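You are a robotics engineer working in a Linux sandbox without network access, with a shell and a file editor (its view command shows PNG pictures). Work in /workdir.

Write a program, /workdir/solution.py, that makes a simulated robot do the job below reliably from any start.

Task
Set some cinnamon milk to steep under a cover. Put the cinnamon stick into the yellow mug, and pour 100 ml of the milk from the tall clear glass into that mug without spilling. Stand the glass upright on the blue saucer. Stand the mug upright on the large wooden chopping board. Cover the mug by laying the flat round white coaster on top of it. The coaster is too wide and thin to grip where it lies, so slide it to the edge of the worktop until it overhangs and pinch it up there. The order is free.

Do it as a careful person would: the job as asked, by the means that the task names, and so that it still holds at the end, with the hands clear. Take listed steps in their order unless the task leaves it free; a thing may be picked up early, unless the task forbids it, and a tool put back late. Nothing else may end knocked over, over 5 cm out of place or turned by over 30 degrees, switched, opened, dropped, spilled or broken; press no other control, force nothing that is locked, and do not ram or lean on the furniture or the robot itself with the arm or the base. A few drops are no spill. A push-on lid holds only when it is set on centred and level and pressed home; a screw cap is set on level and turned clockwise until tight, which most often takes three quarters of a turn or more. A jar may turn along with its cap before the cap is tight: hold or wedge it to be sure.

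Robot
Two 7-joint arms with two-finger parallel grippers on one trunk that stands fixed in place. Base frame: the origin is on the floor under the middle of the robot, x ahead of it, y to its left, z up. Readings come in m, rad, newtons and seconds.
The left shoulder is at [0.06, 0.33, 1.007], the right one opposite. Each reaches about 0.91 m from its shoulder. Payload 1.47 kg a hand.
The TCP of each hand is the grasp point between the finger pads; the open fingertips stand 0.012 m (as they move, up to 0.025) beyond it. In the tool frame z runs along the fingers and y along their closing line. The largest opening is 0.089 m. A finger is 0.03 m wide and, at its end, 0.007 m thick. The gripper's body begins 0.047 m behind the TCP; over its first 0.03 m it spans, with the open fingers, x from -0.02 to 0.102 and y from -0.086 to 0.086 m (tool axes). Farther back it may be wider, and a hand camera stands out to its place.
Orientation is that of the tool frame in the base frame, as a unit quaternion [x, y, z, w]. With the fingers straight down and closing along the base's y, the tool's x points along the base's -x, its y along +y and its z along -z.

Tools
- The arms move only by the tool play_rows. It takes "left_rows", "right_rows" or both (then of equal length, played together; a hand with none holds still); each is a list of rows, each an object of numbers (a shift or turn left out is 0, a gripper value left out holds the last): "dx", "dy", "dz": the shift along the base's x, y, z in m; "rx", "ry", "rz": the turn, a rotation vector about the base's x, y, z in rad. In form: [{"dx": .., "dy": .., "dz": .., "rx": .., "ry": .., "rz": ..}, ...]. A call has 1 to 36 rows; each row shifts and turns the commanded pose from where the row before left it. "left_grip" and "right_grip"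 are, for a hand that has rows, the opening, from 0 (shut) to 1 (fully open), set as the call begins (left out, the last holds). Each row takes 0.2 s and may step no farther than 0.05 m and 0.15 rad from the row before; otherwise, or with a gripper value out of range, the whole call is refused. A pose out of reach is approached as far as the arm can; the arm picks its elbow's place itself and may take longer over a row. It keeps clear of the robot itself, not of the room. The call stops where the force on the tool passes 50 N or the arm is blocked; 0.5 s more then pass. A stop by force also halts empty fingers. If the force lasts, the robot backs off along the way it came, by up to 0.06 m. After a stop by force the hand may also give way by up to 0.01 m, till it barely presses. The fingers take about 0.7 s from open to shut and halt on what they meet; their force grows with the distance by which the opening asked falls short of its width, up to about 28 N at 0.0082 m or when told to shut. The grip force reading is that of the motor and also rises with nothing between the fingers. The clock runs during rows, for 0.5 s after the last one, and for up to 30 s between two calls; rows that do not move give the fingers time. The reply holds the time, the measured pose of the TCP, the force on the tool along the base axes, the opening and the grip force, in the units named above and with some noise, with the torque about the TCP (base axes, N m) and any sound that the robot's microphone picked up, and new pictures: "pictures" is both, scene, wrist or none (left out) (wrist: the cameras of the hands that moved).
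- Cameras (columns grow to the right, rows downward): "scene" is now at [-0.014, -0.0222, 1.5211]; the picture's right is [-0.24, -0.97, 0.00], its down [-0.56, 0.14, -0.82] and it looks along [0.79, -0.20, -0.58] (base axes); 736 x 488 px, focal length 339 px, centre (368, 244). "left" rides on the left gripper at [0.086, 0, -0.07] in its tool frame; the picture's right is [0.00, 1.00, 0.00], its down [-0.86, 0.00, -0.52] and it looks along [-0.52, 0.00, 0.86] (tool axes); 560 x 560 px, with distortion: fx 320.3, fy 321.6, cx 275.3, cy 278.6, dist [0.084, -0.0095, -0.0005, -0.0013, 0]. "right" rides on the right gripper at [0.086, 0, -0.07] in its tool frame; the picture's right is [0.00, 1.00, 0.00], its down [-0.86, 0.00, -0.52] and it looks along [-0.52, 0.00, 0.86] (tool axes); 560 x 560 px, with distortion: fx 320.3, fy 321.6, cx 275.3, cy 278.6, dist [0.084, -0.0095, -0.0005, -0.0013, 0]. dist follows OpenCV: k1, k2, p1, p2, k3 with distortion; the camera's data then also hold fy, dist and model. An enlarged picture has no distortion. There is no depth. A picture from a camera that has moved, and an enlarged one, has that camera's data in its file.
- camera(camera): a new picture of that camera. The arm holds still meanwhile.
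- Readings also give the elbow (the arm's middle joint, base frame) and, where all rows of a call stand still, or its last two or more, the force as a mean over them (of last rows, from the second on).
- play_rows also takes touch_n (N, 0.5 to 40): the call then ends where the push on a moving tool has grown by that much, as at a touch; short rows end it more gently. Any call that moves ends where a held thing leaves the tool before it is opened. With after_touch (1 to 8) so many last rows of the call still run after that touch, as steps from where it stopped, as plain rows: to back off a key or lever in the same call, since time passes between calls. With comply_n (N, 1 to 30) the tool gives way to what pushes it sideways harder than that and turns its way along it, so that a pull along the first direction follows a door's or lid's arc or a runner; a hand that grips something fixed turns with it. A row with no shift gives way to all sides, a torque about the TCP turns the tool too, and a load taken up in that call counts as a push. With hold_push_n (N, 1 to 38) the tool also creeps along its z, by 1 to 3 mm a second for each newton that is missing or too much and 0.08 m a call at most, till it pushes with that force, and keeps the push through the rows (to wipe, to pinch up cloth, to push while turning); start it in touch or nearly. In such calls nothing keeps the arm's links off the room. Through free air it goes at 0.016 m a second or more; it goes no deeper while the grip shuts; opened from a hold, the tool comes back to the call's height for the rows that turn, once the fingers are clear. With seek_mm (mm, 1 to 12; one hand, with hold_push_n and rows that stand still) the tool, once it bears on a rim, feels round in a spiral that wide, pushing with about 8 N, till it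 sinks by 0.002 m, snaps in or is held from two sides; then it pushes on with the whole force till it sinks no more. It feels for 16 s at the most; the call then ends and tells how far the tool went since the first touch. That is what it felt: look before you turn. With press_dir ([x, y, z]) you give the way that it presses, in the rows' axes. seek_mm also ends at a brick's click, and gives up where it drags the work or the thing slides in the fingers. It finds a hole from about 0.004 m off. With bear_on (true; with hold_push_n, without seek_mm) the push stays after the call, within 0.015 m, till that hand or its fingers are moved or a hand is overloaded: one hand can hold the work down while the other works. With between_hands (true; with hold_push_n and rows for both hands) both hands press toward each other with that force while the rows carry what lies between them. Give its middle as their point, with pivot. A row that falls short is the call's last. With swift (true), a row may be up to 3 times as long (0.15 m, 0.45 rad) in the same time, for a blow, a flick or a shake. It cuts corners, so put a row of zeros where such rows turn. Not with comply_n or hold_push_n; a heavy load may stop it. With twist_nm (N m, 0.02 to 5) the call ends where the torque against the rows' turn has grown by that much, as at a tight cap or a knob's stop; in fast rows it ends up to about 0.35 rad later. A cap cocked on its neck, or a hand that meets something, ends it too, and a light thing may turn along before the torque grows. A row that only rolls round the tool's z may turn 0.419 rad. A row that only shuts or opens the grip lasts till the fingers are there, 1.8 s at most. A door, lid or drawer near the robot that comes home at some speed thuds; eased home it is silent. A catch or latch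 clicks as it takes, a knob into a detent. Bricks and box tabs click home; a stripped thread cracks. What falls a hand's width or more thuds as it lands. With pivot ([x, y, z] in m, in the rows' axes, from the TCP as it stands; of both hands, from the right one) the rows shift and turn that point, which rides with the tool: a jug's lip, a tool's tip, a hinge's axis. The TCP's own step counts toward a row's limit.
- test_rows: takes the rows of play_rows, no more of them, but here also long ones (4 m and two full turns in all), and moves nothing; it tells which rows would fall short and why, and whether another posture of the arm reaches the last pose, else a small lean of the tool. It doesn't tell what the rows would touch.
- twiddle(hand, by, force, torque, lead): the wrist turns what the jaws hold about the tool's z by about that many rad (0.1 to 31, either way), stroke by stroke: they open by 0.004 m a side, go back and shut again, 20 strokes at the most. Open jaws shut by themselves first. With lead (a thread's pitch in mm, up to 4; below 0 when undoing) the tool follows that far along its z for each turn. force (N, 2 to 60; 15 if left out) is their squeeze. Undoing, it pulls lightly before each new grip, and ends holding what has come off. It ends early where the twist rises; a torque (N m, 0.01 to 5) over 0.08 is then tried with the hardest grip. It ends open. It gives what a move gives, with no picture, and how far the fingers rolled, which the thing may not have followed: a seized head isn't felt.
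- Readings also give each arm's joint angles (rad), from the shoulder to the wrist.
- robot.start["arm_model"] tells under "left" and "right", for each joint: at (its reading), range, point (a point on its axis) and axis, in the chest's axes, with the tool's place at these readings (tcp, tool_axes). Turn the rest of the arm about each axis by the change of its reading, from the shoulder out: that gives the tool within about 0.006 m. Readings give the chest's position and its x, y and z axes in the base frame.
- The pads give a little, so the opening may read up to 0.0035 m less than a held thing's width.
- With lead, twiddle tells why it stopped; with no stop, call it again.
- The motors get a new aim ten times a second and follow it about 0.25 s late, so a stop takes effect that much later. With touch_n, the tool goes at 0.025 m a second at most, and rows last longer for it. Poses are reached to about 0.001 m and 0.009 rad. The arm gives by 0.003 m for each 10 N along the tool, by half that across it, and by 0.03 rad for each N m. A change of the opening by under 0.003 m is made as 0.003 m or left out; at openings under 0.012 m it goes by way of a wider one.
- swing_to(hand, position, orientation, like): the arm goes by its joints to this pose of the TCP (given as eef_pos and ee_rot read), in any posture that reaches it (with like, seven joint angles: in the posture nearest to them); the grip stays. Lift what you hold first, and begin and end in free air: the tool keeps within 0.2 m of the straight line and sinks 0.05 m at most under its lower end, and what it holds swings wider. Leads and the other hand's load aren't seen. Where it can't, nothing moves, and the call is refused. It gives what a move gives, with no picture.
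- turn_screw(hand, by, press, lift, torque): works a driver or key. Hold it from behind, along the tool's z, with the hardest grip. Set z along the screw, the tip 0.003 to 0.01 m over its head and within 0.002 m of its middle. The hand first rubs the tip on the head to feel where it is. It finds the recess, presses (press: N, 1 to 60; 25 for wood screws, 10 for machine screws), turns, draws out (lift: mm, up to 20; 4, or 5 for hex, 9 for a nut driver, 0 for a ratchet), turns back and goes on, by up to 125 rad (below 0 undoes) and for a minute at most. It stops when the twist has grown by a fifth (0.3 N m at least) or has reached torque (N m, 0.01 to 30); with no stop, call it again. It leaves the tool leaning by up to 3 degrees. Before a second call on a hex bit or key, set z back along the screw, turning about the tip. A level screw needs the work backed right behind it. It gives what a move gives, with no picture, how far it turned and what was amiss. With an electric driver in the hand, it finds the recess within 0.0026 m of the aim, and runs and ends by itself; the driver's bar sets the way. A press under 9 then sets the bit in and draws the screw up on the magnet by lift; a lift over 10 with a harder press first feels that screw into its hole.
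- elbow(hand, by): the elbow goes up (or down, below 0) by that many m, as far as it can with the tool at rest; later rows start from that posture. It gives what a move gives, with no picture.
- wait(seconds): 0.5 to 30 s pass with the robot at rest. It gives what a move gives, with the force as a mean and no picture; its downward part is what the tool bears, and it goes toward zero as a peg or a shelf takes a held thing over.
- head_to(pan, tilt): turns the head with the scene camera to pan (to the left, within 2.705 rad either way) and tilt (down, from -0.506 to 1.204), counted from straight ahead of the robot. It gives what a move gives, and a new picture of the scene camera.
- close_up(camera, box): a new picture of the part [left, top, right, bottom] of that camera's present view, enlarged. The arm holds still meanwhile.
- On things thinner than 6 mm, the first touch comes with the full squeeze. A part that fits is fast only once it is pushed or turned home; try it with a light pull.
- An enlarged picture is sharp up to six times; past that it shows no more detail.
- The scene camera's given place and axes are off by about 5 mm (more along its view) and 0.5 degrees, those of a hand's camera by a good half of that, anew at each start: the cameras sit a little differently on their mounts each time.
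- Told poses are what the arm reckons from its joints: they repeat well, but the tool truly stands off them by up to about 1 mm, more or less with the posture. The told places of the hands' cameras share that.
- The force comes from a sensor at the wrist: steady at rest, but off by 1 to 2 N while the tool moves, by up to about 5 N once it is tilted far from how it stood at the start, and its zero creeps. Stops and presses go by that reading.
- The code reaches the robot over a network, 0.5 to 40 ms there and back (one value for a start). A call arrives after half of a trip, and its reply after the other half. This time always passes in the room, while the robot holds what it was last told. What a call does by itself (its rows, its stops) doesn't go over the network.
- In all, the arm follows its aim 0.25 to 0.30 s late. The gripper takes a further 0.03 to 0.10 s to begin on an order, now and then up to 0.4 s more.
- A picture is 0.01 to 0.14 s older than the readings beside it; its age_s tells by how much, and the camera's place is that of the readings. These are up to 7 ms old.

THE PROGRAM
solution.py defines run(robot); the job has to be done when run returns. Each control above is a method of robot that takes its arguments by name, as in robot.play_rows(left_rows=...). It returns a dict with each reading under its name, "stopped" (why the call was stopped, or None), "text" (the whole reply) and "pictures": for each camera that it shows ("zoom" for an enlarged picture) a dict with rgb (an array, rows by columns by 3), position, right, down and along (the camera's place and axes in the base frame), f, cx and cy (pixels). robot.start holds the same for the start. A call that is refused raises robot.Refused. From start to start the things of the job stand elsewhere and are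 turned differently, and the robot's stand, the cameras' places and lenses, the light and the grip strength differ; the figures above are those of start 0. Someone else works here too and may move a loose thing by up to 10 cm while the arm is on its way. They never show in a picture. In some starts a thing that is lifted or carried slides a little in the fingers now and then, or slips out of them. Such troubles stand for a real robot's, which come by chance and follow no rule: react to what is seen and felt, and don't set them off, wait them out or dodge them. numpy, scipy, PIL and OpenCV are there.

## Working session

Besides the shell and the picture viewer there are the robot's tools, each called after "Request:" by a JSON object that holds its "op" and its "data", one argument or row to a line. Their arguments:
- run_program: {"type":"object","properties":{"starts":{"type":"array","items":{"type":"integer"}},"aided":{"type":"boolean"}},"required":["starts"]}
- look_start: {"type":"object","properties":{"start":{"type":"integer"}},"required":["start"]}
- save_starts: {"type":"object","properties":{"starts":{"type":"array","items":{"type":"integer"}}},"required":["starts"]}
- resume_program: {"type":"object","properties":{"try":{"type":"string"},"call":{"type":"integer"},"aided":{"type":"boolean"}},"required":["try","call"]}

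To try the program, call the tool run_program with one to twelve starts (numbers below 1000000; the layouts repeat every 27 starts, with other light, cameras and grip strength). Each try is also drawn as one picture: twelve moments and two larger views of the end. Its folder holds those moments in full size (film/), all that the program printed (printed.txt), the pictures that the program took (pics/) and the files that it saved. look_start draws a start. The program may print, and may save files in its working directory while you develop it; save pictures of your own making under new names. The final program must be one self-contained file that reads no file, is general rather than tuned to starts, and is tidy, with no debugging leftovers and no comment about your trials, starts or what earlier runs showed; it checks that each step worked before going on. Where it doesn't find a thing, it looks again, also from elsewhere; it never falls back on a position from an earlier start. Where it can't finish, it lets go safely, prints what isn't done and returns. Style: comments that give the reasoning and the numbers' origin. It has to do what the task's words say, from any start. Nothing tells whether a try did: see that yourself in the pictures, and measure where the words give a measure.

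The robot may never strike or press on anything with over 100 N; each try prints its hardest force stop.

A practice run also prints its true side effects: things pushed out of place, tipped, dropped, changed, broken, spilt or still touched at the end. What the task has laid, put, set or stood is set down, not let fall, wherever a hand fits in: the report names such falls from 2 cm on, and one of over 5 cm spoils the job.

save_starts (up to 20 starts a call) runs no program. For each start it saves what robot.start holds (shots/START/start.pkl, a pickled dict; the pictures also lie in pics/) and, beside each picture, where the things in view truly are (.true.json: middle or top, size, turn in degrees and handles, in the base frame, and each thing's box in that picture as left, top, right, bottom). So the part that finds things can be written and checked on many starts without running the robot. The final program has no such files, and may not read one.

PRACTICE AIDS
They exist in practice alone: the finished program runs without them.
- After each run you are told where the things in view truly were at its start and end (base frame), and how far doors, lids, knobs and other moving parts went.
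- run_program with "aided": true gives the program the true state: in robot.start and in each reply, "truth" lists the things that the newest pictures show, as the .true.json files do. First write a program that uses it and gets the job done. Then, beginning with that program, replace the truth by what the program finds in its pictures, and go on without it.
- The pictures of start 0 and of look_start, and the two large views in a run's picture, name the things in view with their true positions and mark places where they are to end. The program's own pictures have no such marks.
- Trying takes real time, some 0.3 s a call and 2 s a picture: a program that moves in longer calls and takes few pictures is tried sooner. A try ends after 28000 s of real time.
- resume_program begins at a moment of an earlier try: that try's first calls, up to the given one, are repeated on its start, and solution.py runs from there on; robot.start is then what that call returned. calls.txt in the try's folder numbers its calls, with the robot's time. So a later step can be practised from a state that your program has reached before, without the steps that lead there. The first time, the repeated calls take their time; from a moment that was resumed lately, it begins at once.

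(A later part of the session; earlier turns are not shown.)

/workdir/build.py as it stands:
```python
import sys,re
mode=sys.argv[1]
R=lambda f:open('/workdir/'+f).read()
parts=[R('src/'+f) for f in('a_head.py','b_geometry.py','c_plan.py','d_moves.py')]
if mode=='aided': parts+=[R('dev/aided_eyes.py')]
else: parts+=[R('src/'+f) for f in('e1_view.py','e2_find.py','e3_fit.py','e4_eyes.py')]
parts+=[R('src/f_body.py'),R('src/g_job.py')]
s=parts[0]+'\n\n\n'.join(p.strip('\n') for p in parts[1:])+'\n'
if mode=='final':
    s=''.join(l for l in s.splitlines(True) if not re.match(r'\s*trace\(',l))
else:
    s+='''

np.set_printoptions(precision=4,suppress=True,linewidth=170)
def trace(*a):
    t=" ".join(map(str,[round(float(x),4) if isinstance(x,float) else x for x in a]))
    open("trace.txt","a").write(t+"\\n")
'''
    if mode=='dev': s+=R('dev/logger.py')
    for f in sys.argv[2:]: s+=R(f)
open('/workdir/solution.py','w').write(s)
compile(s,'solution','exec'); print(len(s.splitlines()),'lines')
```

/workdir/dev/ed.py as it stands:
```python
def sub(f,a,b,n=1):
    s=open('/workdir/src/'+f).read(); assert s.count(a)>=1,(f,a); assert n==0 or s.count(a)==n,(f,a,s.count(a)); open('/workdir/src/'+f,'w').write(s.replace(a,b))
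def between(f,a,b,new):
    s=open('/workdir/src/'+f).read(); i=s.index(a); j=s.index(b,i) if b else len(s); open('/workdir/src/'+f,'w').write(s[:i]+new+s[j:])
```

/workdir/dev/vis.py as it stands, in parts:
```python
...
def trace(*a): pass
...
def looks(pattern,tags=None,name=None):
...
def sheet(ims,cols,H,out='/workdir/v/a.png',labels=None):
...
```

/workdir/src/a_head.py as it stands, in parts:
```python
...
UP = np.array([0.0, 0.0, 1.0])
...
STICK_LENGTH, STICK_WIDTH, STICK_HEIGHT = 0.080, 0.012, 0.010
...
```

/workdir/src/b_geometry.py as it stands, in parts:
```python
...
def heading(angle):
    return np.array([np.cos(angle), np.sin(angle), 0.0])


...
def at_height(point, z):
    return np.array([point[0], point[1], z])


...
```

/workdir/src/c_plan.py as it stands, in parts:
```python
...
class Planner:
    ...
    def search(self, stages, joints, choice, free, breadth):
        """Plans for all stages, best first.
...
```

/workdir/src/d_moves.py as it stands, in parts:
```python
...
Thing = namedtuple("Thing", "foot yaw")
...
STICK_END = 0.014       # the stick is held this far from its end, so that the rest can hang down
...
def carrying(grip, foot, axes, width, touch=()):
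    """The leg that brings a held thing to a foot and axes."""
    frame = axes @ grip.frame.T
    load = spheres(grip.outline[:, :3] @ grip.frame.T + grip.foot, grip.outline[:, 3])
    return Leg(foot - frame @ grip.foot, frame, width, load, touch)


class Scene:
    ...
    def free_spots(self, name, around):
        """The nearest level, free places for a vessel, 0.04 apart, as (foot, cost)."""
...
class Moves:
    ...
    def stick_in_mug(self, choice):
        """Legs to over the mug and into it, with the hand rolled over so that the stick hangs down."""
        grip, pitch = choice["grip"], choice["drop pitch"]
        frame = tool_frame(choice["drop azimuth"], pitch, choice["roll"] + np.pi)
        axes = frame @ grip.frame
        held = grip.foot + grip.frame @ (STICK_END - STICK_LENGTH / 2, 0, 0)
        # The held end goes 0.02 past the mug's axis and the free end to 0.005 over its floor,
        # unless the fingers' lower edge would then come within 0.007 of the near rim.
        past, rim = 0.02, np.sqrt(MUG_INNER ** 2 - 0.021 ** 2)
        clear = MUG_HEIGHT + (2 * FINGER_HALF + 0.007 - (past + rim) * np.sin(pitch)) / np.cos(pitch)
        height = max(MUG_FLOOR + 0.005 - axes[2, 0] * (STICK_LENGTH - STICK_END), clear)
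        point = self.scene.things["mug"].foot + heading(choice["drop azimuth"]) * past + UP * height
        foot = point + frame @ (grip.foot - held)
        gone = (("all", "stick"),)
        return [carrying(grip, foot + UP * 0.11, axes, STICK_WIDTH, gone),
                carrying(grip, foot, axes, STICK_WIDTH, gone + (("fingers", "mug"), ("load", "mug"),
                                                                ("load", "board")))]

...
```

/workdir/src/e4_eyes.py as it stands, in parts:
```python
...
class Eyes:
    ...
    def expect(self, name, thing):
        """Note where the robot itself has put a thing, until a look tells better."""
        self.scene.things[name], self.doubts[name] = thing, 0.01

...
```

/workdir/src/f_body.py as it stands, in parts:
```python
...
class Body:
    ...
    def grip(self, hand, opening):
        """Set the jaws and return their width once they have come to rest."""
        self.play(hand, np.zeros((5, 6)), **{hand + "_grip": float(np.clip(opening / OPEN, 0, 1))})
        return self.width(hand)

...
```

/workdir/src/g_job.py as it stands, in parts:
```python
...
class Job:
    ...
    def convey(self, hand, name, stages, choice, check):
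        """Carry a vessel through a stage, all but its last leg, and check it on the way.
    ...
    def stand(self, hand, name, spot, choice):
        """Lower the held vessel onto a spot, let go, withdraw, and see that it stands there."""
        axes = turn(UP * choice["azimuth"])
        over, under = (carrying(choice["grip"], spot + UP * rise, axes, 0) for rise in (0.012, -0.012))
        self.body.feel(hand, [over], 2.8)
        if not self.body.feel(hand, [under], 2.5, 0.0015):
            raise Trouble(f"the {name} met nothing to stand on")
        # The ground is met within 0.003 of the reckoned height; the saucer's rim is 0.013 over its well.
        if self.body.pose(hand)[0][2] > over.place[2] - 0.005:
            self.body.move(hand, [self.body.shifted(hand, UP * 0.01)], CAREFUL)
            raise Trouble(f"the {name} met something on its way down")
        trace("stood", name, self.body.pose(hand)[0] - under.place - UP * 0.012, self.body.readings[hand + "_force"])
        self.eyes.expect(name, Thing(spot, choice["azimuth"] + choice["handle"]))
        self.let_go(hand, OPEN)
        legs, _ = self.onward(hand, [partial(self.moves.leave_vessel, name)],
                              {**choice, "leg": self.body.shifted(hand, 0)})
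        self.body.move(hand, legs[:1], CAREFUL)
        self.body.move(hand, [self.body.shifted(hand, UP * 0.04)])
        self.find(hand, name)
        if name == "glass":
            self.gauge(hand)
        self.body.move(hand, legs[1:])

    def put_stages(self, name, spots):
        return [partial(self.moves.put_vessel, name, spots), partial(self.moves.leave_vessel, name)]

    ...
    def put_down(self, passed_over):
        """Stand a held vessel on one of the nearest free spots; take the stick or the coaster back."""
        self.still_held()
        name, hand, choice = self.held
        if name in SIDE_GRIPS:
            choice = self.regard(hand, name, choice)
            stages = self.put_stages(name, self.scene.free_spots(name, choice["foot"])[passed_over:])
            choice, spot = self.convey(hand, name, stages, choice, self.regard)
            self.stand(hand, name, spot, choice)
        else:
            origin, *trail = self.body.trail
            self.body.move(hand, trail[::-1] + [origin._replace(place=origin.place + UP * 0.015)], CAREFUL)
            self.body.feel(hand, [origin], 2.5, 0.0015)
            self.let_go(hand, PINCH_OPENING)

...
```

```bash
cd /workdir/dev; cat > e.py <<'E'
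from ed import *
sub('d_moves.py','''        point = self.scene.things["mug"].foot + heading(choice["drop azimuth"]) * past + UP * height
        foot = point + frame @ (grip.foot - held)
        gone = (("all", "stick"),)
        return [carrying(grip, foot + UP * 0.11, axes, STICK_WIDTH, gone),
''','''        point = heading(choice["drop azimuth"]) * past + UP * height
        foot = self.scene.things["mug"].foot + point + frame @ (grip.foot - held)
        # On the way in, the free end starts over the mug's axis, in case the stick has turned.
        free = point + axes[:, 0] * (STICK_LENGTH - STICK_END)
        gone = (("all", "stick"),)
        return [carrying(grip, foot + at_height(-free, 0.11), axes, STICK_WIDTH, gone),
''')
sub('g_job.py','''        """Lower the held vessel onto a spot, let go, withdraw, and see that it stands there."""
''','''        """Lower the held vessel onto a spot and leave it there."""
''')
sub('g_job.py','''        self.eyes.expect(name, Thing(spot, choice["azimuth"] + choice["handle"]))
''','''        self.leave(hand, name, spot, choice)

    def leave(self, hand, name, spot, choice):
        """Let go of a standing vessel, withdraw, and see that it stays."""
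        self.eyes.expect(name, Thing(spot, choice["azimuth"] + choice["handle"]))
''')
sub('g_job.py','''            stages = self.put_stages(name, self.scene.free_spots(name, choice["foot"])[passed_over:])
            choice, spot = self.convey(hand, name, stages, choice, self.regard)
            self.stand(hand, name, spot, choice)
''','''            spots = self.scene.free_spots(name, choice["foot"])
            # One that has slid right down to a free spot is not lifted again by so poor a hold.
            if choice["seen"] and spots and np.linalg.norm(spots[0][0] - choice["foot"]) < 0.004:
                self.leave(hand, name, spots[0][0], choice)
            else:
                stages = self.put_stages(name, spots[passed_over:])
                choice, spot = self.convey(hand, name, stages, choice, self.regard)
                self.stand(hand, name, spot, choice)
''')
E
PYTHONPATH=. python e.py; cd ..; python build.py dev
```

```text
2407 lines
```

Request:
{"op": "run_program", "data": {
  "starts": [129,138,137,142,143,144,145,146,147,148,149,150],
  "aided": true
}}

```text
start 129: the program ran to its end; ended at 414 s after 204 calls; force stops 0; side effects: none; picture: runs/038_start129/film.png
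truly, at the start (base frame, m): cinnamon stick middle [0.535, -0.081, 0.915], turned -32.0 degrees; yellow mug middle [0.779, -0.3, 0.956], turned 0.0 degrees; tall glass middle [0.631, -0.097, 0.98], turned -19.0 degrees; saucer middle [0.701, 0.116, 0.919], turned 94.0 degrees; large chopping board top [0.715, -0.585, 0.928], turned 0.0 degrees; coaster middle [0.601, -0.281, 0.913], turned -120.0 degrees
truly, at the end (base frame, m): yellow mug middle [0.671, -0.588, 0.974], turned 0.0 degrees; tall glass middle [0.702, 0.114, 0.986], turned -11.0 degrees; saucer middle [0.701, 0.116, 0.919], turned 94.0 degrees; large chopping board top [0.715, -0.585, 0.928], turned 0.0 degrees; coaster middle [0.652, -0.583, 1.024], turned -155.0 degrees
truly, parts that move: island top drawer slides from 0 (shut) to 430 (open) mm: 0 at the start, 0 to 0 on the way, 0 at the end
Done: 100 ml of milk steep under the coaster.

start 138: the program ran to its end; ended at 524 s after 272 calls; force stops 0; side effects: none; picture: runs/038_start138/film.png
truly, at the start (base frame, m): cinnamon stick middle [0.532, 0.188, 0.915], turned -111.0 degrees; yellow mug middle [0.779, 0.25, 0.956], turned 0.0 degrees; tall glass middle [0.713, 0.637, 0.98], turned -170.0 degrees; saucer middle [0.533, 0.497, 0.919], turned -92.0 degrees; large chopping board top [0.715, -0.035, 0.928], turned 0.0 degrees; coaster middle [0.638, 0.257, 0.913], turned 89.0 degrees
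truly, at the end (base frame, m): yellow mug middle [0.629, 0.004, 0.974], turned -33.0 degrees; tall glass middle [0.533, 0.496, 0.986], turned 147.0 degrees; saucer middle [0.533, 0.497, 0.919], turned -91.0 degrees; coaster middle [0.61, 0.016, 1.024], turned 73.0 degrees
truly, parts that move: island cupboard door turns from 0 (shut) to 105 (open) degrees: 0 at the start, 0 to 0 on the way, 0 at the end; island top drawer slides from 0 (shut) to 430 (open) mm: 0 at the start, 0 to 0 on the way, 0 at the end
Trouble: the jaws shut to 0.000 m, which is not the stick.
Trouble: the glass has slid in the fingers.
Done: 101 ml of milk steep under the coaster.

start 137: the program ran to its end; ended at 391 s after 193 calls; force stops 0; side effects: none; picture: runs/038_start137/film.png
truly, at the start (base frame, m): cinnamon stick middle [0.746, 0.281, 0.915], turned -75.0 degrees; yellow mug middle [0.779, 0.15, 0.956], turned 0.0 degrees; tall glass middle [0.697, 0.536, 0.98], turned 164.0 degrees; saucer middle [0.641, 0.365, 0.919], turned 89.0 degrees; large chopping board top [0.715, -0.135, 0.928], turned 0.0 degrees; coaster middle [0.602, 0.123, 0.913], turned 85.0 degrees
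truly, at the end (base frame, m): yellow mug middle [0.633, -0.092, 0.974], turned -21.0 degrees; tall glass middle [0.645, 0.366, 0.986], turned 103.0 degrees; saucer middle [0.641, 0.365, 0.919], turned 89.0 degrees; coaster middle [0.614, -0.085, 1.024], turned 80.0 degrees
truly, parts that move: island top drawer slides from 0 (shut) to 430 (open) mm: 0 at the start, 0 to 0 on the way, 0 at the end; island cupboard door turns from 0 (shut) to 105 (open) degrees: 0 at the start, 0 to 0 on the way, 0 at the end
Done: 104 ml of milk steep under the coaster.

start 142: the program ran to its end; ended at 354 s after 171 calls; force stops 0; side effects: none; picture: runs/038_start142/film.png
truly, at the start (base frame, m): cinnamon stick middle [0.503, 0.344, 0.915], turned -55.0 degrees; yellow mug middle [0.779, 0.2, 0.956], turned 0.0 degrees; tall glass middle [0.737, 0.464, 0.98], turned 88.0 degrees; saucer middle [0.58, 0.502, 0.919], turned 3.0 degrees; large chopping board top [0.715, -0.085, 0.928], turned 0.0 degrees; coaster middle [0.554, 0.184, 0.913], turned 144.0 degrees
truly, at the end (base frame, m): yellow mug middle [0.63, -0.045, 0.974], turned -19.0 degrees; tall glass middle [0.58, 0.5, 0.986], turned 48.0 degrees; saucer middle [0.58, 0.502, 0.919], turned 3.0 degrees; coaster middle [0.61, -0.036, 1.024], turned 135.0 degrees
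truly, parts that move: island top drawer slides from 0 (shut) to 430 (open) mm: 0 at the start, 0 to 0 on the way, 0 at the end; island cupboard door turns from 0 (shut) to 105 (open) degrees: 0 at the start, 0 to 0 on the way, 0 at the end
Done: 96 ml of milk steep under the coaster.

start 143: the program ran to its end; ended at 420 s after 193 calls; force stops 0; side effects: none; picture: runs/038_start143/film.png
truly, at the start (base frame, m): cinnamon stick middle [0.689, 0.166, 0.915], turned 107.0 degrees; yellow mug middle [0.713, 0.329, 0.956], turned 87.0 degrees; tall glass middle [0.709, 0.621, 0.98], turned -25.0 degrees; saucer middle [0.547, 0.577, 0.919], turned 136.0 degrees; large chopping board top [0.715, -0.085, 0.928], turned 0.0 degrees; coaster middle [0.582, 0.248, 0.913], turned -96.0 degrees
truly, at the end (base frame, m): yellow mug middle [0.618, -0.014, 0.974], turned 87.0 degrees; tall glass middle [0.551, 0.576, 0.986], turned 48.0 degrees; saucer middle [0.547, 0.577, 0.919], turned 136.0 degrees; coaster middle [0.613, -0.033, 1.024], turned -116.0 degrees
truly, parts that move: island top drawer slides from 0 (shut) to 430 (open) mm: 0 at the start, 0 to 0 on the way, 0 at the end; island cupboard door turns from 0 (shut) to 105 (open) degrees: 0 at the start, 0 to 0 on the way, 0 at the end
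Done: 107 ml of milk steep under the coaster.

start 144: the program ran to its end; ended at 366 s after 180 calls; force stops 0; side effects: none; picture: runs/038_start144/film.png
truly, at the start (base frame, m): cinnamon stick middle [0.654, 0.327, 0.915], turned 146.0 degrees; yellow mug middle [0.779, 0.2, 0.956], turned 0.0 degrees; tall glass middle [0.63, 0.449, 0.98], turned 127.0 degrees; saucer middle [0.672, 0.613, 0.919], turned -152.0 degrees; large chopping board top [0.715, -0.085, 0.928], turned 0.0 degrees; coaster middle [0.559, 0.194, 0.913], turned 148.0 degrees
truly, at the end (base frame, m): yellow mug middle [0.635, -0.038, 0.974], turned -7.0 degrees; tall glass middle [0.672, 0.605, 0.986], turned 117.0 degrees; saucer middle [0.672, 0.613, 0.919], turned -152.0 degrees; coaster middle [0.616, -0.034, 1.024], turned 136.0 degrees
truly, parts that move: island top drawer slides from 0 (shut) to 430 (open) mm: 0 at the start, 0 to 0 on the way, 0 at the end; island cupboard door turns from 0 (shut) to 105 (open) degrees: 0 at the start, 0 to 0 on the way, 0 at the end
Done: 99 ml of milk steep under the coaster.

start 145: the program ran to its end; ended at 366 s after 176 calls; force stops 0; side effects: none; picture: runs/038_start145/film.png
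truly, at the start (base frame, m): cinnamon stick middle [0.635, 0.372, 0.915], turned 96.0 degrees; yellow mug middle [0.763, 0.338, 0.956], turned 45.0 degrees; tall glass middle [0.559, 0.665, 0.98], turned -82.0 degrees; saucer middle [0.323, 0.462, 0.919], turned -65.0 degrees; large chopping board top [0.919, 0.092, 0.928], turned 45.0 degrees; coaster middle [0.614, 0.185, 0.913], turned 49.0 degrees
truly, at the end (base frame, m): yellow mug middle [0.825, 0.061, 0.974], turned 20.0 degrees; tall glass middle [0.328, 0.458, 0.986], turned -143.0 degrees; saucer middle [0.323, 0.462, 0.919], turned -65.0 degrees; large chopping board top [0.919, 0.092, 0.928], turned 45.0 degrees; coaster middle [0.807, 0.056, 1.024], turned 2.0 degrees
truly, parts that move: island top drawer slides from 0 (shut) to 430 (open) mm: 0 at the start, 0 to 0 on the way, 0 at the end; island cupboard door turns from 0 (shut) to 105 (open) degrees: 0 at the start, 0 to 0 on the way, 0 at the end
Done: 96 ml of milk steep under the coaster.

start 146: the program ran to its end; ended at 465 s after 248 calls; force stops 0; side effects: none; picture: runs/038_start146/film.png
truly, at the start (base frame, m): cinnamon stick middle [0.586, 0.539, 0.915], turned -116.0 degrees; yellow mug middle [0.779, 0.2, 0.956], turned 0.0 degrees; tall glass middle [0.686, 0.559, 0.98], turned 54.0 degrees; saucer middle [0.531, 0.359, 0.919], turned -2.0 degrees; large chopping board top [0.715, -0.085, 0.928], turned 0.0 degrees; coaster middle [0.631, 0.193, 0.913], turned 82.0 degrees
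truly, at the end (base frame, m): yellow mug middle [0.635, -0.041, 0.974], turned -22.0 degrees; tall glass middle [0.532, 0.357, 0.986], turned -6.0 degrees; saucer middle [0.531, 0.359, 0.919], turned -2.0 degrees; coaster middle [0.616, -0.034, 1.024], turned 74.0 degrees
truly, parts that move: island top drawer slides from 0 (shut) to 430 (open) mm: 0 at the start, 0 to 0 on the way, 0 at the end; island cupboard door turns from 0 (shut) to 105 (open) degrees: 0 at the start, 0 to 0 on the way, 0 at the end
Trouble: the mug has slid in the fingers.
Done: 103 ml of milk steep under the coaster.

start 147: the program ran to its end; ended at 489 s after 224 calls; force stops 0; side effects: none; picture: runs/038_start147/film.png
truly, at the start (base frame, m): cinnamon stick middle [0.521, 0.458, 0.915], turned 104.0 degrees; yellow mug middle [0.763, 0.338, 0.956], turned 45.0 degrees; tall glass middle [0.465, 0.608, 0.98], turned 101.0 degrees; saucer middle [0.327, 0.476, 0.919], turned -159.0 degrees; large chopping board top [0.919, 0.092, 0.928], turned 45.0 degrees; coaster middle [0.639, 0.168, 0.913], turned 33.0 degrees
truly, at the end (base frame, m): yellow mug middle [0.823, 0.066, 0.974], turned 21.0 degrees; tall glass middle [0.328, 0.476, 0.986], turned 39.0 degrees; saucer middle [0.328, 0.476, 0.919], turned -159.0 degrees; large chopping board top [0.919, 0.092, 0.928], turned 45.0 degrees; coaster middle [0.803, 0.06, 1.024], turned -13.0 degrees
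truly, parts that move: island top drawer slides from 0 (shut) to 430 (open) mm: 0 at the start, 0 to 0 on the way, 0 at the end; island cupboard door turns from 0 (shut) to 105 (open) degrees: 0 at the start, 0 to 0 on the way, 0 at the end
Done: 98 ml of milk steep under the coaster.

start 148: the program ran to its end; ended at 360 s after 177 calls; force stops 0; side effects: none; picture: runs/038_start148/film.png
truly, at the start (base frame, m): cinnamon stick middle [0.681, 0.236, 0.915], turned -73.0 degrees; yellow mug middle [0.779, 0.2, 0.956], turned 0.0 degrees; tall glass middle [0.715, 0.612, 0.98], turned -10.0 degrees; saucer middle [0.536, 0.549, 0.919], turned -63.0 degrees; large chopping board top [0.715, -0.085, 0.928], turned 0.0 degrees; coaster middle [0.56, 0.182, 0.913], turned -74.0 degrees
truly, at the end (base frame, m): yellow mug middle [0.629, -0.028, 0.974], turned -18.0 degrees; tall glass middle [0.539, 0.543, 0.986], turned -75.0 degrees; saucer middle [0.536, 0.549, 0.919], turned -63.0 degrees; coaster middle [0.609, -0.019, 1.024], turned -85.0 degrees
truly, parts that move: island top drawer slides from 0 (shut) to 430 (open) mm: 0 at the start, 0 to 0 on the way, 0 at the end; island cupboard door turns from 0 (shut) to 105 (open) degrees: 0 at the start, 0 to 0 on the way, 0 at the end
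Done: 109 ml of milk steep under the coaster.

start 149: the program ran to its end; ended at 356 s after 170 calls; force stops 0; side effects: none; picture: runs/038_start149/film.png
truly, at the start (base frame, m): cinnamon stick middle [0.551, 0.562, 0.915], turned -6.0 degrees; yellow mug middle [0.779, 0.25, 0.956], turned 0.0 degrees; tall glass middle [0.709, 0.491, 0.98], turned -23.0 degrees; saucer middle [0.601, 0.683, 0.919], turned 17.0 degrees; large chopping board top [0.715, -0.035, 0.928], turned 0.0 degrees; coaster middle [0.62, 0.255, 0.913], turned 164.0 degrees
truly, at the end (base frame, m): yellow mug middle [0.63, 0.006, 0.974], turned -38.0 degrees; tall glass middle [0.6, 0.683, 0.986], turned -26.0 degrees; saucer middle [0.601, 0.683, 0.919], turned 18.0 degrees; coaster middle [0.613, 0.02, 1.024], turned 153.0 degrees
truly, parts that move: island top drawer slides from 0 (shut) to 430 (open) mm: 0 at the start, 0 to 0 on the way, 0 at the end; island cupboard door turns from 0 (shut) to 105 (open) degrees: 0 at the start, 0 to 0 on the way, 0 at the end
Done: 104 ml of milk steep under the coaster.

start 150: the program ran to its end; ended at 366 s after 183 calls; force stops 0; side effects: none; picture: runs/038_start150/film.png
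truly, at the start (base frame, m): cinnamon stick middle [0.737, 0.481, 0.915], turned -139.0 degrees; yellow mug middle [0.724, 0.273, 0.956], turned 73.0 degrees; tall glass middle [0.66, 0.592, 0.98], turned -92.0 degrees; saucer middle [0.576, 0.442, 0.919], turned 69.0 degrees; large chopping board top [0.715, -0.035, 0.928], turned 0.0 degrees; coaster middle [0.53, 0.237, 0.913], turned -79.0 degrees
truly, at the end (base frame, m): yellow mug middle [0.631, 0.027, 0.974], turned 39.0 degrees; tall glass middle [0.577, 0.439, 0.986], turned -155.0 degrees; saucer middle [0.576, 0.442, 0.919], turned 69.0 degrees; coaster middle [0.613, 0.015, 1.024], turned -98.0 degrees
truly, parts that move: island top drawer slides from 0 (shut) to 430 (open) mm: 0 at the start, 0 to 0 on the way, 0 at the end; island cupboard door turns from 0 (shut) to 105 (open) degrees: 0 at the start, 0 to 0 on the way, 0 at the end
Done: 102 ml of milk steep under the coaster.
```

```bash
cd /workdir; for s in 143 148 142 145; do echo == $s; grep -v "^  sight\|^PIC\|^shift\|^begin" runs/038_start$s/trace.txt | sed -n '/STEP pour/,/STEP slide/p' | cut -c1-200; done; cd dev; cat vis.py | head -60; ls
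```

```text
== 143
STEP pour_milk 138.5
gauge 176.9955 0.7752
grip glass 0.0596 27.9
  seat glass 0.5181 [ 0.003   0.0007 -0.0003] 0.0
  seat glass 0.425 [0.0002 0.0001 0.0001] 0.0
convey glass False 208.2 [0.2, 0.1, -4.8] 28.0
  seat glass 0.5485 [-0.      0.     -0.0004] 0.0
  seat glass 0.5482 [0.0001 0.0001 0.0005] 0.0
tilt 73.8083 73.6701
tilt 75.3083 75.4258 keep 76.9955 slant 28.0
  seat glass 0.5675 [0.0001 0.0001 0.0006] 0.0
  seat glass 0.6414 [-0.0002 -0.0001 -0.0006] 0.0
convey glass False 258.6 [-0.8, 0.1, -3.0] 27.7
  seat glass 0.5625 [ 0.     -0.      0.0004] 0.0
convey glass False 266.0 [-1.0, -0.2, -3.2] 28.1
  seat glass 0.7375 [0.0001 0.0001 0.0002] 0.0
stood glass [-0.0004  0.0001  0.0016] [-0.8, -0.3, -0.5]
gauge 69.9221 0.7416
STEP slide_coaster 277.9
== 148
STEP pour_milk 128.0
gauge 184.321 0.7727
grip glass 0.0576 19.2
  seat glass 0.629 [-0.0015 -0.0005  0.0016] 0.0
  seat glass 0.64 [-0. -0.  0.] 0.0
convey glass False 177.7 [0.0, 0.4, -5.1] 20.1
  seat glass 0.675 [ 0.0001 -0.      0.0002] 0.0
  seat glass 0.6375 [-0.0001 -0.0001  0.0001] 0.0
tilt 72.9121 72.7918
tilt 74.4121 74.7017 keep 84.321 slant -28.0
  seat glass 0.6355 [-0.0007 -0.0003  0.    ] 0.0
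  seat glass 0.7 [-0.     -0.      0.0001] 0.0
convey glass False 223.9 [-0.6, 0.2, -4.0] 19.8
  seat glass 0.594 [-0.      0.0001 -0.0002] 0.0
convey glass False 231.3 [-0.5, 0.4, -3.9] 19.8
  seat glass 0.508 [-0.0001  0.     -0.0002] 0.0
stood glass [ 0.0005 -0.0002  0.0034] [-0.2, 0.2, -4.0]
gauge 75.5769 0.7012
STEP slide_coaster 243.2
== 142
STEP pour_milk 141.2
gauge 164.1238 0.7388
grip glass 0.0593 21.4
  seat glass 0.7669 [ 0.0025 -0.0003  0.0002] 0.0
  seat glass 0.7339 [ 0. -0. -0.] 0.0
convey glass False 187.7 [0.6, 0.2, -3.5] 21.8
  seat glass 0.6625 [-0.0004  0.0001 -0.0003] 0.0
  seat glass 0.6187 [ 0.0004 -0.0001  0.0003] 0.0
tilt 75.3306 75.4188
tilt 76.8306 76.6469 keep 64.1238 slant -28.0
  seat glass 0.6373 [ 0.0001 -0.      0.0003] 0.0
  seat glass 0.625 [-0.0005  0.0001 -0.0003] 0.0
convey glass False 231.5 [0.7, 0.3, -2.5] 21.9
  seat glass 0.6185 [ 0.0005 -0.      0.0003] 0.0
convey glass False 238.9 [0.8, 0.1, -2.5] 21.9
  seat glass 0.6875 [-0.0001  0.     -0.0003] 0.0
stood glass [-0.0003  0.0004  0.0012] [0.9, -0.1, 0.6]
gauge 68.1213 0.7458
STEP slide_coaster 251.0
== 145
STEP pour_milk 127.3
gauge 173.9116 0.5729
grip glass 0.0593 28.0
  seat glass 0.5139 [ 0.0064  0.0007 -0.0007] 0.0
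  seat glass 0.4875 [0.0002 0.     0.0002] 0.0
convey glass False 181.0 [-0.1, 0.1, -4.0] 28.0
  seat glass 0.6138 [-0.  0. -0.] 0.0
  seat glass 0.4748 [-0.     -0.0001 -0.    ] 0.0
tilt 74.1678 74.1278
tilt 75.6678 75.8542 keep 73.9116 slant -45.0
  seat glass 0.6673 [-0.0003 -0.0001 -0.0002] 0.0
  seat glass 0.6732 [0.0001 0.0001 0.0003] 0.0
convey glass False 231.6 [0.4, -0.2, -3.2] 27.8
  seat glass 0.7281 [ 0.     -0.0001 -0.0001] 0.0
convey glass False 238.9 [0.0, -0.3, -3.3] 27.3
  seat glass 0.625 [ 0. -0.  0.] 0.0
stood glass [ 0.0002 -0.0003  0.0014] [0.0, 0.1, -2.9]
gauge 77.6481 0.7125
STEP slide_coaster 251.1
import sys,pickle,glob,time,numpy as np
import os
files=['a_head.py','b_geometry.py','c_plan.py','d_moves.py']+sorted(f for f in os.listdir('/workdir/src') if f.startswith('e') and f.endswith('.py'))
for f in files: exec(compile(open('/workdir/src/'+f).read(),'/workdir/src/'+f,'exec'))
np.set_printoptions(precision=4,suppress=True,linewidth=170)
def trace(*a): pass
NAMES={'board':'large chopping board','mug':'yellow mug','glass':'tall glass','saucer':'saucer','coaster':'coaster','stick':'cinnamon stick'}
def true_things(truth):
    out={}
    for t in truth or []:
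        for n,k in NAMES.items():
            if t['name']==k:
                y=np.radians(t['yaw'])
                if n=='board': c=at_height(t.get('top',t.get('centre')),TOP)
                else:
                    c=np.array(t['centre'],float); c[2]-=t['size'][2]/2
                    if n=='mug': c-=0.0175*heading(y)
                out[n]=Thing(c,y)
    return out
def looks(pattern,tags=None,name=None):
    for f in sorted(glob.glob('/workdir/runs/'+pattern+'/looks.pkl')):
        with open(f,'rb') as h:
            i=0
            while True:
                try: r=pickle.load(h)
                except EOFError: break
                i+=1
                if (tags and r['tag'] not in tags) or (name and r.get('name')!=name): continue
                r['pic']['rgb']=cv2.imdecode(r['pic']['rgb'],1); r['run']=f.split('/')[-2]; r['id']=r['run'].replace('_start','_')+':%d'%i; r['T']=true_things(r['truth'])
                yield r
def sheet(ims,cols,H,out='/workdir/v/a.png',labels=None):
    o=[]
    for i,im in enumerate(ims):
        im=np.clip(im,0,255).astype(np.uint8)
        if im.ndim==2: im=np.dstack([im]*3)
        s=H/im.shape[0]; im=np.ascontiguousarray(cv2.resize(im,(int(im.shape[1]*s),H),interpolation=cv2.INTER_AREA if s<1 else cv2.INTER_CUBIC)[...,::-1])
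        if labels: cv2.putText(im,str(labels[i]),(3,12),0,0.4,(0,0,0),3);cv2.putText(im,str(labels[i]),(3,12),0,0.4,(0,255,255),1)
        o.append(im)
    rows=[np.hstack(o[i:i+cols]) for i in range(0,len(o),cols)]; W=max(r.shape[1] for r in rows)
    cv2.imwrite(out,np.vstack([np.pad(r,((0,0),(0,W-r.shape[1]),(0,0))) for r in rows]))
L=pickle.load(open('/workdir/dev/layouts.pkl','rb'))
def true_scene(s):
    T=true_things(L[s%27].values()); b=T['board']; sc=Scene(b.yaw,b.foot@heading(b.yaw)-0.25); sc.middle=b.foot@sc.leftward+0.41; return sc,T
__pycache__
aided_eyes.py
e.py
e50.py
e51.py
e52.py
e53.py
e54.py
e61.py
e62.py
e63.py
e64.py
ed.py
exp_spill.py
exp_weigh.py
held.pkl
kin0.py
lay.py
layouts.pkl
logger.py
m2.py
meas.py
mont.py
plansim.py
plantest.py
plantest2.py
ps0a.txt
ps0b.txt
ps1a.txt
ps1b.txt
q.py
shifts.pkl
solution_021.py
solution_034.py
solution_aided_017.py
src_021
summ.sh
t1.py
t10.py
t11.py
t12.py
t13.py
t14.py
t15.pkl
t15.py
t16.py
t17.py
t18.py
t19.py
t2.py
t20.py
t21.py
t22.py
t23.py
t24.py
t25.py
t26.py
t27.py
t3.py
t30.py
t31.py
t32.py
t33.py
t34.py
t35.py
t36.py
t37.py
t38.py
t39.py
t4.py
t40.py
t41.py
t42.py
t43.pkl
t43.py
t44.py
t5.py
t50.py
t51.py
t52.py
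t53.py
t54.py
t55.py
t56.py
t57.py
t58.py
t59.py
t6.py
t60.py
t61.py
t62.py
t63.py
t64.py
t65.py
t66.py
t67.py
t68.py
t69.py
t7.py
t70.py
t8.py
t9.py
vis.py
x_spill.py
x_touch.py
```

```bash
cd /workdir/dev; export OMP_NUM_THREADS=1; cat > t71.py <<'E'
exec(open('vis.py').read())
import re
R=list(looks('038_start148'))
for r in R:
    if r['tag']=='gauge' or (r['tag']=='seat' and r['name']=='glass'):
        print(r['id'],r['tag'],[t for t in r['truth'] if 'glass' in t['name'] or 'mug' in t['name']])
E
python t71.py | cut -c1-700; cat exp_weigh.py | head -40
```

```text
038_148:26 gauge [{'name': 'yellow mug', 'centre': [0.629, -0.028, 0.974], 'size': [0.117, 0.078, 0.092], 'yaw': -18.0, 'tilt': 0, 'foot_top_z': [0.928, 1.02], 'handles': [[0.678, -0.044, 0.98]]}, {'name': 'tall glass', 'centre': [0.715, 0.612, 0.98], 'size': [0.064, 0.061, 0.14], 'yaw': -10.0, 'tilt': 0, 'foot_top_z': [0.91, 1.05]}]
038_148:27 seat [{'name': 'yellow mug', 'centre': [0.629, -0.028, 0.974], 'size': [0.117, 0.078, 0.092], 'yaw': -18.0, 'tilt': 0, 'foot_top_z': [0.928, 1.02], 'handles': [[0.678, -0.044, 0.98]]}, {'name': 'tall glass', 'centre': [0.715, 0.611, 0.98], 'size': [0.064, 0.061, 0.14], 'yaw': -10.0, 'tilt': 0, 'foot_top_z': [0.91, 1.051]}]
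038_148:28 seat [{'name': 'yellow mug', 'centre': [0.629, -0.028, 0.974], 'size': [0.117, 0.078, 0.092], 'yaw': -18.0, 'tilt': 0, 'foot_top_z': [0.928, 1.02], 'handles': [[0.678, -0.044, 0.98]]}, {'name': 'tall glass', 'centre': [0.715, 0.611, 0.999], 'size': [0.064, 0.061, 0.14], 'yaw': -10.0, 'tilt': 0, 'foot_top_z': [0.928, 1.069]}]
038_148:29 seat [{'name': 'yellow mug', 'centre': [0.629, -0.028, 0.974], 'size': [0.117, 0.078, 0.092], 'yaw': -18.0, 'tilt': 0, 'foot_top_z': [0.928, 1.02], 'handles': [[0.678, -0.044, 0.98]]}, {'name': 'tall glass', 'centre': [0.635, 0.068, 1.023], 'size': [0.064, 0.061, 0.14], 'yaw': -76.0, 'tilt': 0, 'foot_top_z': [0.953, 1.093]}]
038_148:31 seat [{'name': 'yellow mug', 'centre': [0.629, -0.028, 0.974], 'size': [0.117, 0.078, 0.092], 'yaw': -18.0, 'tilt': 0, 'foot_top_z': [0.928, 1.02], 'handles': [[0.678, -0.044, 0.98]]}, {'name': 'tall glass', 'centre': [0.63, 0.06, 1.038], 'size': [0.064, 0.061, 0.14], 'yaw': -66.0, 'tilt': 50, 'foot_top_z': [0.961, 1.115]}]
038_148:33 seat [{'name': 'yellow mug', 'centre': [0.629, -0.028, 0.974], 'size': [0.117, 0.078, 0.092], 'yaw': -18.0, 'tilt': 0, 'foot_top_z': [0.928, 1.02], 'handles': [[0.678, -0.044, 0.98]]}, {'name': 'tall glass', 'centre': [0.629, 0.059, 1.037], 'size': [0.064, 0.061, 0.14], 'yaw': -66.0, 'tilt': 50, 'foot_top_z': [0.96, 1.114]}]
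038_148:34 seat [{'name': 'yellow mug', 'centre': [0.629, -0.028, 0.974], 'size': [0.117, 0.078, 0.092], 'yaw': -18.0, 'tilt': 0, 'foot_top_z': [0.928, 1.02], 'handles': [[0.678, -0.044, 0.98]]}, {'name': 'tall glass', 'centre': [0.632, 0.07, 1.023], 'size': [0.064, 0.061, 0.14], 'yaw': -76.0, 'tilt': 1, 'foot_top_z': [0.952, 1.093]}]
038_148:35 seat [{'name': 'yellow mug', 'centre': [0.629, -0.028, 0.974], 'size': [0.117, 0.078, 0.092], 'yaw': -18.0, 'tilt': 0, 'foot_top_z': [0.928, 1.02], 'handles': [[0.678, -0.044, 0.98]]}, {'name': 'tall glass', 'centre': [0.557, 0.43, 1.013], 'size': [0.064, 0.061, 0.14], 'yaw': -76.0, 'tilt': 1, 'foot_top_z': [0.942, 1.084]}]
038_148:36 seat [{'name': 'yellow mug', 'centre': [0.629, -0.028, 0.974], 'size': [0.117, 0.078, 0.092], 'yaw': -18.0, 'tilt': 0, 'foot_top_z': [0.928, 1.02], 'handles': [[0.678, -0.044, 0.98]]}, {'name': 'tall glass', 'centre': [0.538, 0.543, 1.012], 'size': [0.064, 0.061, 0.14], 'yaw': -76.0, 'tilt': 1, 'foot_top_z': [0.941, 1.083]}]
038_148:39 gauge [{'name': 'yellow mug', 'centre': [0.629, -0.028, 0.974], 'size': [0.117, 0.078, 0.092], 'yaw': -18.0, 'tilt': 0, 'foot_top_z': [0.928, 1.02], 'handles': [[0.678, -0.044, 0.98]]}, {'name': 'tall glass', 'centre': [0.539, 0.543, 0.986], 'size': [0.064, 0.061, 0.14], 'yaw': -75.0, 'tilt': 0, 'foot_top_z': [0.916, 1.056]}]
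import sys
sys.path.insert(0,'/workdir/dev')
from vis import *
run,rid,tilts,away=sys.argv[1],sys.argv[2],sys.argv[3],float(sys.argv[4])
R=[r for r in looks(run,('seat',),'glass')]
r=[r for r in R if r['id'].endswith(':'+rid)][0]; r2=[q for q in R if q['id'].endswith(':%d'%(int(rid)+2))][0]
up=(r2['poses'][r['cam']][1]@r2['grip'][1])[:,2]; toward=up*(1,1,0)/flat(up)
src=''.join(open('/workdir/src/'+f).read() for f in files+['f_body.py'])
A=lambda x:'np.array(%r)'%(np.asarray(x).tolist(),)
src+=f'''
def trace(*a): print(*a)
def run(robot):
    b=Body.__new__(Body); b.robot=robot; b.readings=robot.start; b.trail=[]; hand={r['cam']!r}
    b.call("wait",seconds=1)
    g=Grip({A(r['grip'][0])},{A(r['grip'][1])},outline("glass")); toward={A(toward)}
    if {away}: b.move(hand,[b.shifted(hand,-toward*{away})],CAREFUL)
    p,R=b.pose(hand); axes=R@g.frame; lip=p+R@g.foot+UP*GLASS_HEIGHT+toward*0.03; rel=(p-lip)
    def at(t):
        Q=turn(np.cross(UP,toward)*t*DEG); return Leg(lip+Q@rel,Q@R,0.06)
    def measure(t):
        for s in (2,2,2,2,4,4,4,8,8,16) if t==0 else (2,4,4):
            r=b.call("wait",seconds=s); print(t,s,r["time_s"],r[hand+"_mean force"],r[hand+"_ft_torque"],r["right_mean force" if hand=="left" else "left_mean force"])
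    last=0; measure(0)
    for t in {tilts}:
        step=3 if max(t,last)<50 or t<last else 0.8
        b.move(hand,[at(a) for a in np.linspace(last,t,int(abs(t-last)/step)+2)[1:]],CAREFUL,eased=False); last=t
        measure(t)
'''
open('/workdir/solution.py','w').write(src)
```

```bash
cd /workdir/dev; export OMP_NUM_THREADS=1; cat > t72.py <<'E'
exec(open('vis.py').read())
import re
rows=[]
for d in sorted(glob.glob('/workdir/runs/03[1-9]_start*')+glob.glob('/workdir/runs/04*_start*')):
    try: t=open(d+'/trace.txt').read()
    except: continue
    ms=list(re.finditer(r'^tilt (\S+) (\S+) keep (\S+) slant (\S+)',t,re.M))
    if not ms: continue
    m=ms[0]; end,act,keep,slant=map(float,m.groups())
    before=t[:m.start()]; after=t[m.end():ms[1].start() if len(ms)>1 else None]
    g=[(float(a),float(b)) for a,b in re.findall(r'^gauge (\S+) (\S+)',after,re.M) if float(b)>.48]
    if not g: continue
    gs=[float(a) for a,b in re.findall(r'^gauge (\S+) (\S+)',before,re.M) if float(b)>.48]
    w,f=map(float,re.findall(r'^grip glass (\S+) (\S+)',before,re.M)[-1])
    hand=re.findall(r'^begin (\w+)',before,re.M)[-1]
    s=re.search(r'seat glass \S+ \[(.*?)\] (\S+)',after); slid=np.linalg.norm(list(map(float,s.group(1).split())))
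    st=re.search(r'stood glass \[(.*?)\]',after)
    rows.append((d[-12:],hand,keep,slant,act-end,w,f,slid,keep-g[0][0],gs[-1]-gs[0],float(st.group(1).split()[2]) if st else 0))
for r in sorted(rows,key=lambda r:r[8]): print(r[0],r[1],np.round(r[2:],4))
a=np.array([r[2:] for r in rows if r[7]<0.002]); y=a[:,6]; print(len(y),y.mean(),y.std())
for i,n in enumerate('keep slant dtilt width force slid err dg stood'.split()): print(n,np.corrcoef(a[:,i],y)[0,1].round(2))
print('abs slant',np.corrcoef(np.abs(a[:,1]),y)[0,1])
X=np.c_[np.ones(len(a)),a[:,0]-60,a[:,2],(a[:,3]-0.0585)*1000,np.abs(a[:,1])-40]; c=np.linalg.lstsq(X,y,rcond=None)[0]; print(c,(y-X@c).std())
E
python t72.py
```

```text
034_start112 left [ 86.4577 -28.      -0.0756   0.0577  24.7      0.0152 -30.2069   0.       0.0007]
034_start110 left [ 76.4524 -28.       0.2583   0.0577  19.8      0.0124 -23.7838   0.       0.0013]
034_start126 right [ 31.2389 -28.       0.0357   0.0564  24.9      0.0133 -17.7798   0.       0.003 ]
s/031_start9 left [ 55.7513 -28.      -0.0256   0.0567  23.4      0.0014 -16.056    0.       0.0014]
034_start111 left [ 67.0618 -28.      -0.2471   0.0592  28.4      0.0041 -15.9151   0.       0.0003]
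037_start131 right [ 41.5078 -28.       0.2136   0.0588  26.2      0.0091 -15.7859   0.       0.003 ]
s/033_start4 left [ 48.9055 -28.      -0.2092   0.0575  24.5      0.0032 -13.8566   0.       0.0024]
037_start139 left [ 36.5014 -28.       0.0516   0.0576  25.5      0.0075 -12.391    0.       0.0032]
037_start125 left [ 54.6196 -45.      -0.1013   0.0592  23.9      0.0053  -9.731    0.       0.0019]
038_start147 left [ 43.7022 -45.       0.0349   0.0576  24.3      0.0014  -8.5313   0.       0.003 ]
037_start136 left [42.7845 28.     -0.1434  0.0596 27.8     0.0001 -8.2232  0.      0.0001]
036_start114 right [ 78.7839 -28.       0.1875   0.0583  22.1      0.0017  -7.4308   0.2947   0.0019]
/032_start14 left [ 36.2498 -28.       0.0009   0.0584  24.5      0.0003  -5.4027   0.       0.0011]
037_start132 left [ 61.2898 -28.       0.0298   0.0589  27.5      0.0012  -4.3124   0.       0.0025]
038_start142 left [ 64.1238 -28.      -0.1837   0.0593  21.4      0.0003  -3.9975   0.       0.0012]
034_start120 left [ 70.4883 -45.      -0.0645   0.0576  26.       0.0006  -3.9337   0.       0.0013]
038_start145 left [ 73.9116 -45.       0.1864   0.0593  28.       0.0004  -3.7365   0.       0.0014]
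036_start121 left [ 52.2231 -28.      -0.2388   0.0575  24.4      0.0002  -3.6867   0.       0.0017]
036_start128 left [ 79.9099 -28.      -0.2735   0.0587  28.2      0.0001  -3.5019   0.       0.0024]
036_start124 left [ 39.5976 -28.      -0.0842   0.0592  28.       0.0004  -3.4314   0.       0.0008]
034_start108 right [71.7603 28.     -0.0344  0.0591 22.      0.0075 -3.4173  0.      0.0026]
037_start135 right [81.6225 28.     -0.1886  0.0568 18.4     0.0002 -3.3208 -0.7853  0.0034]
036_start130 left [ 44.259  -28.      -0.088    0.0571  23.1      0.0098  -2.8599   0.       0.0013]
s/032_start5 left [ 84.343  -45.      -0.0957   0.0573  23.5      0.0018  -2.7639  -0.8347   0.0036]
036_start123 left [ 64.7128 -28.      -0.0533   0.0592  28.2      0.0002  -2.181    0.       0.0015]
/033_start21 right [ 28.9875 -28.      -0.2003   0.0588  28.3      0.0002  -2.148    0.       0.0008]
037_start138 left [ 49.9515 -28.      -0.1866   0.0592  27.5      0.0003  -1.9327   0.       0.0015]
034_start115 left [ 61.3799 -28.       0.017    0.0592  28.3      0.0003  -1.9297   0.       0.0012]
s/033_start1 left [66.8818 28.     -0.1179  0.0576 22.6     0.004  -1.7512  0.3482  0.0022]
/033_start25 left [ 31.1966 -28.      -0.1693   0.0597  27.9      0.0001  -1.6424   0.      -0.0004]
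037_start140 left [ 63.1947 -45.      -0.3766   0.0572  23.7      0.0004  -1.5906   0.       0.0013]
038_start144 left [ 81.1443 -28.       0.1111   0.0595  27.5      0.0007  -1.3696   0.       0.0016]
s/033_start2 left [ 32.8013 -28.      -0.0674   0.0576  25.3      0.0002  -0.6953   0.       0.0031]
/033_start22 left [ 32.4586 -28.       0.384    0.0573  23.5      0.0003  -0.5289   0.       0.0012]
034_start116 left [ 47.106  -45.       0.3278   0.0576  24.4      0.0001  -0.2365   0.       0.0011]
036_start125 left [54.6329 45.     -0.1407  0.0567 20.5     0.0006 -0.2011 -1.2127  0.0004]
036_start117 left [ 52.0886 -28.       0.1814   0.0595  28.1      0.0002  -0.163    0.       0.0002]
/032_start11 left [ 41.3504 -28.      -0.1106   0.0589  27.6      0.0007  -0.1549   0.       0.0014]
s/033_start3 left [ 41.9536 -28.      -0.0862   0.0591  20.2      0.0003   0.0168   0.       0.0015]
038_start129 right [ 81.1179 -28.       0.1679   0.0593  27.5      0.0005   0.1513   0.       0.0011]
/032_start13 left [ 29.483  -28.       0.2455   0.0572  19.9      0.0006   0.5986   0.       0.0013]
/032_start17 left [67.7747 45.      0.1397  0.0576 26.1     0.0002  0.6075  0.      0.0034]
034_start113 left [ 70.2464 -45.      -0.245    0.0573  25.       0.0005   0.8099   0.       0.0027]
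/033_start24 left [ 45.082  -28.      -0.1308   0.0585  20.3      0.0011   0.8496   0.       0.0024]
s/032_start6 right [ 46.584  -28.       0.013    0.0585  27.1      0.0002   0.8847   0.       0.001 ]
038_start138 left [ 50.0663 -28.       0.1621   0.0564  23.1      0.0002   0.9326  -0.2006   0.0024]
036_start119 left [ 41.711  -28.       0.0614   0.0583  26.8      0.0002   0.9998   0.       0.0007]
036_start116 left [46.8722 28.      0.3691  0.0596 28.      0.0001  1.5462  0.      0.0018]
034_start127 left [ 81.8148 -28.       0.1405   0.0591  27.8      0.0003   1.9661   0.       0.0023]
s/033_start0 right [ 55.7513 -45.       0.1375   0.0588  27.6      0.0002   2.0316   0.       0.0008]
/031_start19 left [58.5054 28.      0.0557  0.0592 27.8     0.0002  2.0546  0.      0.0008]
/033_start20 left [ 50.3328 -28.      -0.1308   0.0588  27.8      0.0008   2.1285   0.       0.0022]
038_start150 left [ 48.8686 -28.      -0.0564   0.0592  28.5      0.0003   2.3514   0.       0.0018]
037_start141 right [ 54.435  -28.       0.1553   0.0584  26.1      0.0004   2.4188   0.       0.0015]
034_start118 left [ 66.2757 -45.      -0.0879   0.0592  28.3      0.0002   2.8662   0.       0.0022]
038_start146 left [ 61.638  -28.      -0.0756   0.0585  22.1      0.0003   2.9475   0.       0.0022]
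s/031_start5 left [ 84.6474 -45.       0.1626   0.0569  22.9      0.0009   3.6731   0.       0.0024]
037_start133 left [ 60.1237 -28.       0.1117   0.0591  28.1      0.0002   3.7792   0.       0.0032]
036_start129 right [ 81.7352 -28.      -0.0376   0.0587  27.9      0.0003   3.8115   0.       0.0018]
038_start137 left [ 44.8377 -28.      -0.0116   0.0575  24.6      0.0003   3.8907   0.       0.0013]
038_start149 left [ 61.0133 -28.       0.1164   0.0584  26.7      0.0004   3.9461   0.       0.0025]
/032_start15 left [ 71.1964 -28.       0.0813   0.0592  27.8      0.0004   4.0714   0.       0.0011]
037_start137 left [ 44.9332 -28.      -0.0497   0.0585  27.5      0.0002   4.2108   0.8557   0.0013]
/032_start16 left [ 80.1653 -28.      -0.0555   0.0593  28.1      0.0002   5.0146   0.       0.0008]
036_start122 left [ 86.4765 -28.       0.2246   0.0583  27.4      0.0001   5.5777   0.       0.0022]
037_start134 left [ 38.7074 -45.      -0.2364   0.0577  21.4      0.002    5.8311  -4.7492   0.0023]
/033_start23 right [ 44.1496 -28.      -0.1808   0.0589  19.5      0.0001   6.8539   0.       0.0011]
038_start143 left [76.9955 28.      0.1175  0.0596 27.9     0.0006  7.0734  0.      0.0016]
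034_start109 left [74.314  58.      0.223   0.0591 27.6     0.0004  7.8752  0.      0.0004]
/033_start26 left [ 84.2434 -45.       0.2483   0.0573  22.5      0.       7.8964   1.232    0.0016]
038_start148 left [ 84.321  -28.       0.2896   0.0576  19.2      0.0008   8.7441   0.       0.0034]
/031_start12 left [ 54.5816 -45.       0.2286   0.0567  22.3      0.       9.1624  -0.7153   0.0018]
/031_start18 right [ 72.8318 -28.      -0.2182   0.0564  24.1      0.       9.4155   0.       0.002 ]
62 0.5465532258064526 4.630635577734434
keep 0.21
slant 0.04
dtilt 0.24
width -0.02
force -0.04
slid -0.32
err 1.0
dg -0.08
stood 0.09
abs slant 0.12368226180211853
[0.8643 0.0467 5.5231 0.0565 0.0431] 4.407237452465707
```

```bash
cd /workdir/dev; export OMP_NUM_THREADS=1; cat > t73.py <<'E'
exec(open('vis.py').read())
ims=[];lab=[]
for run in ('038_start148','038_start143','038_start142','038_start129','038_start147','037_start135'):
    R=[r for r in looks(run,('seat',),'glass')]
    k=max(i for i,r in enumerate(R[:8]) if 'pour' in r['stack'])
    for r in (R[k],R[k+1]): ims.append(r['pic']['rgb']); lab.append(r['id'])
sheet(ims,4,460,labels=lab)
E
python t73.py
```

```text
(no output)
```

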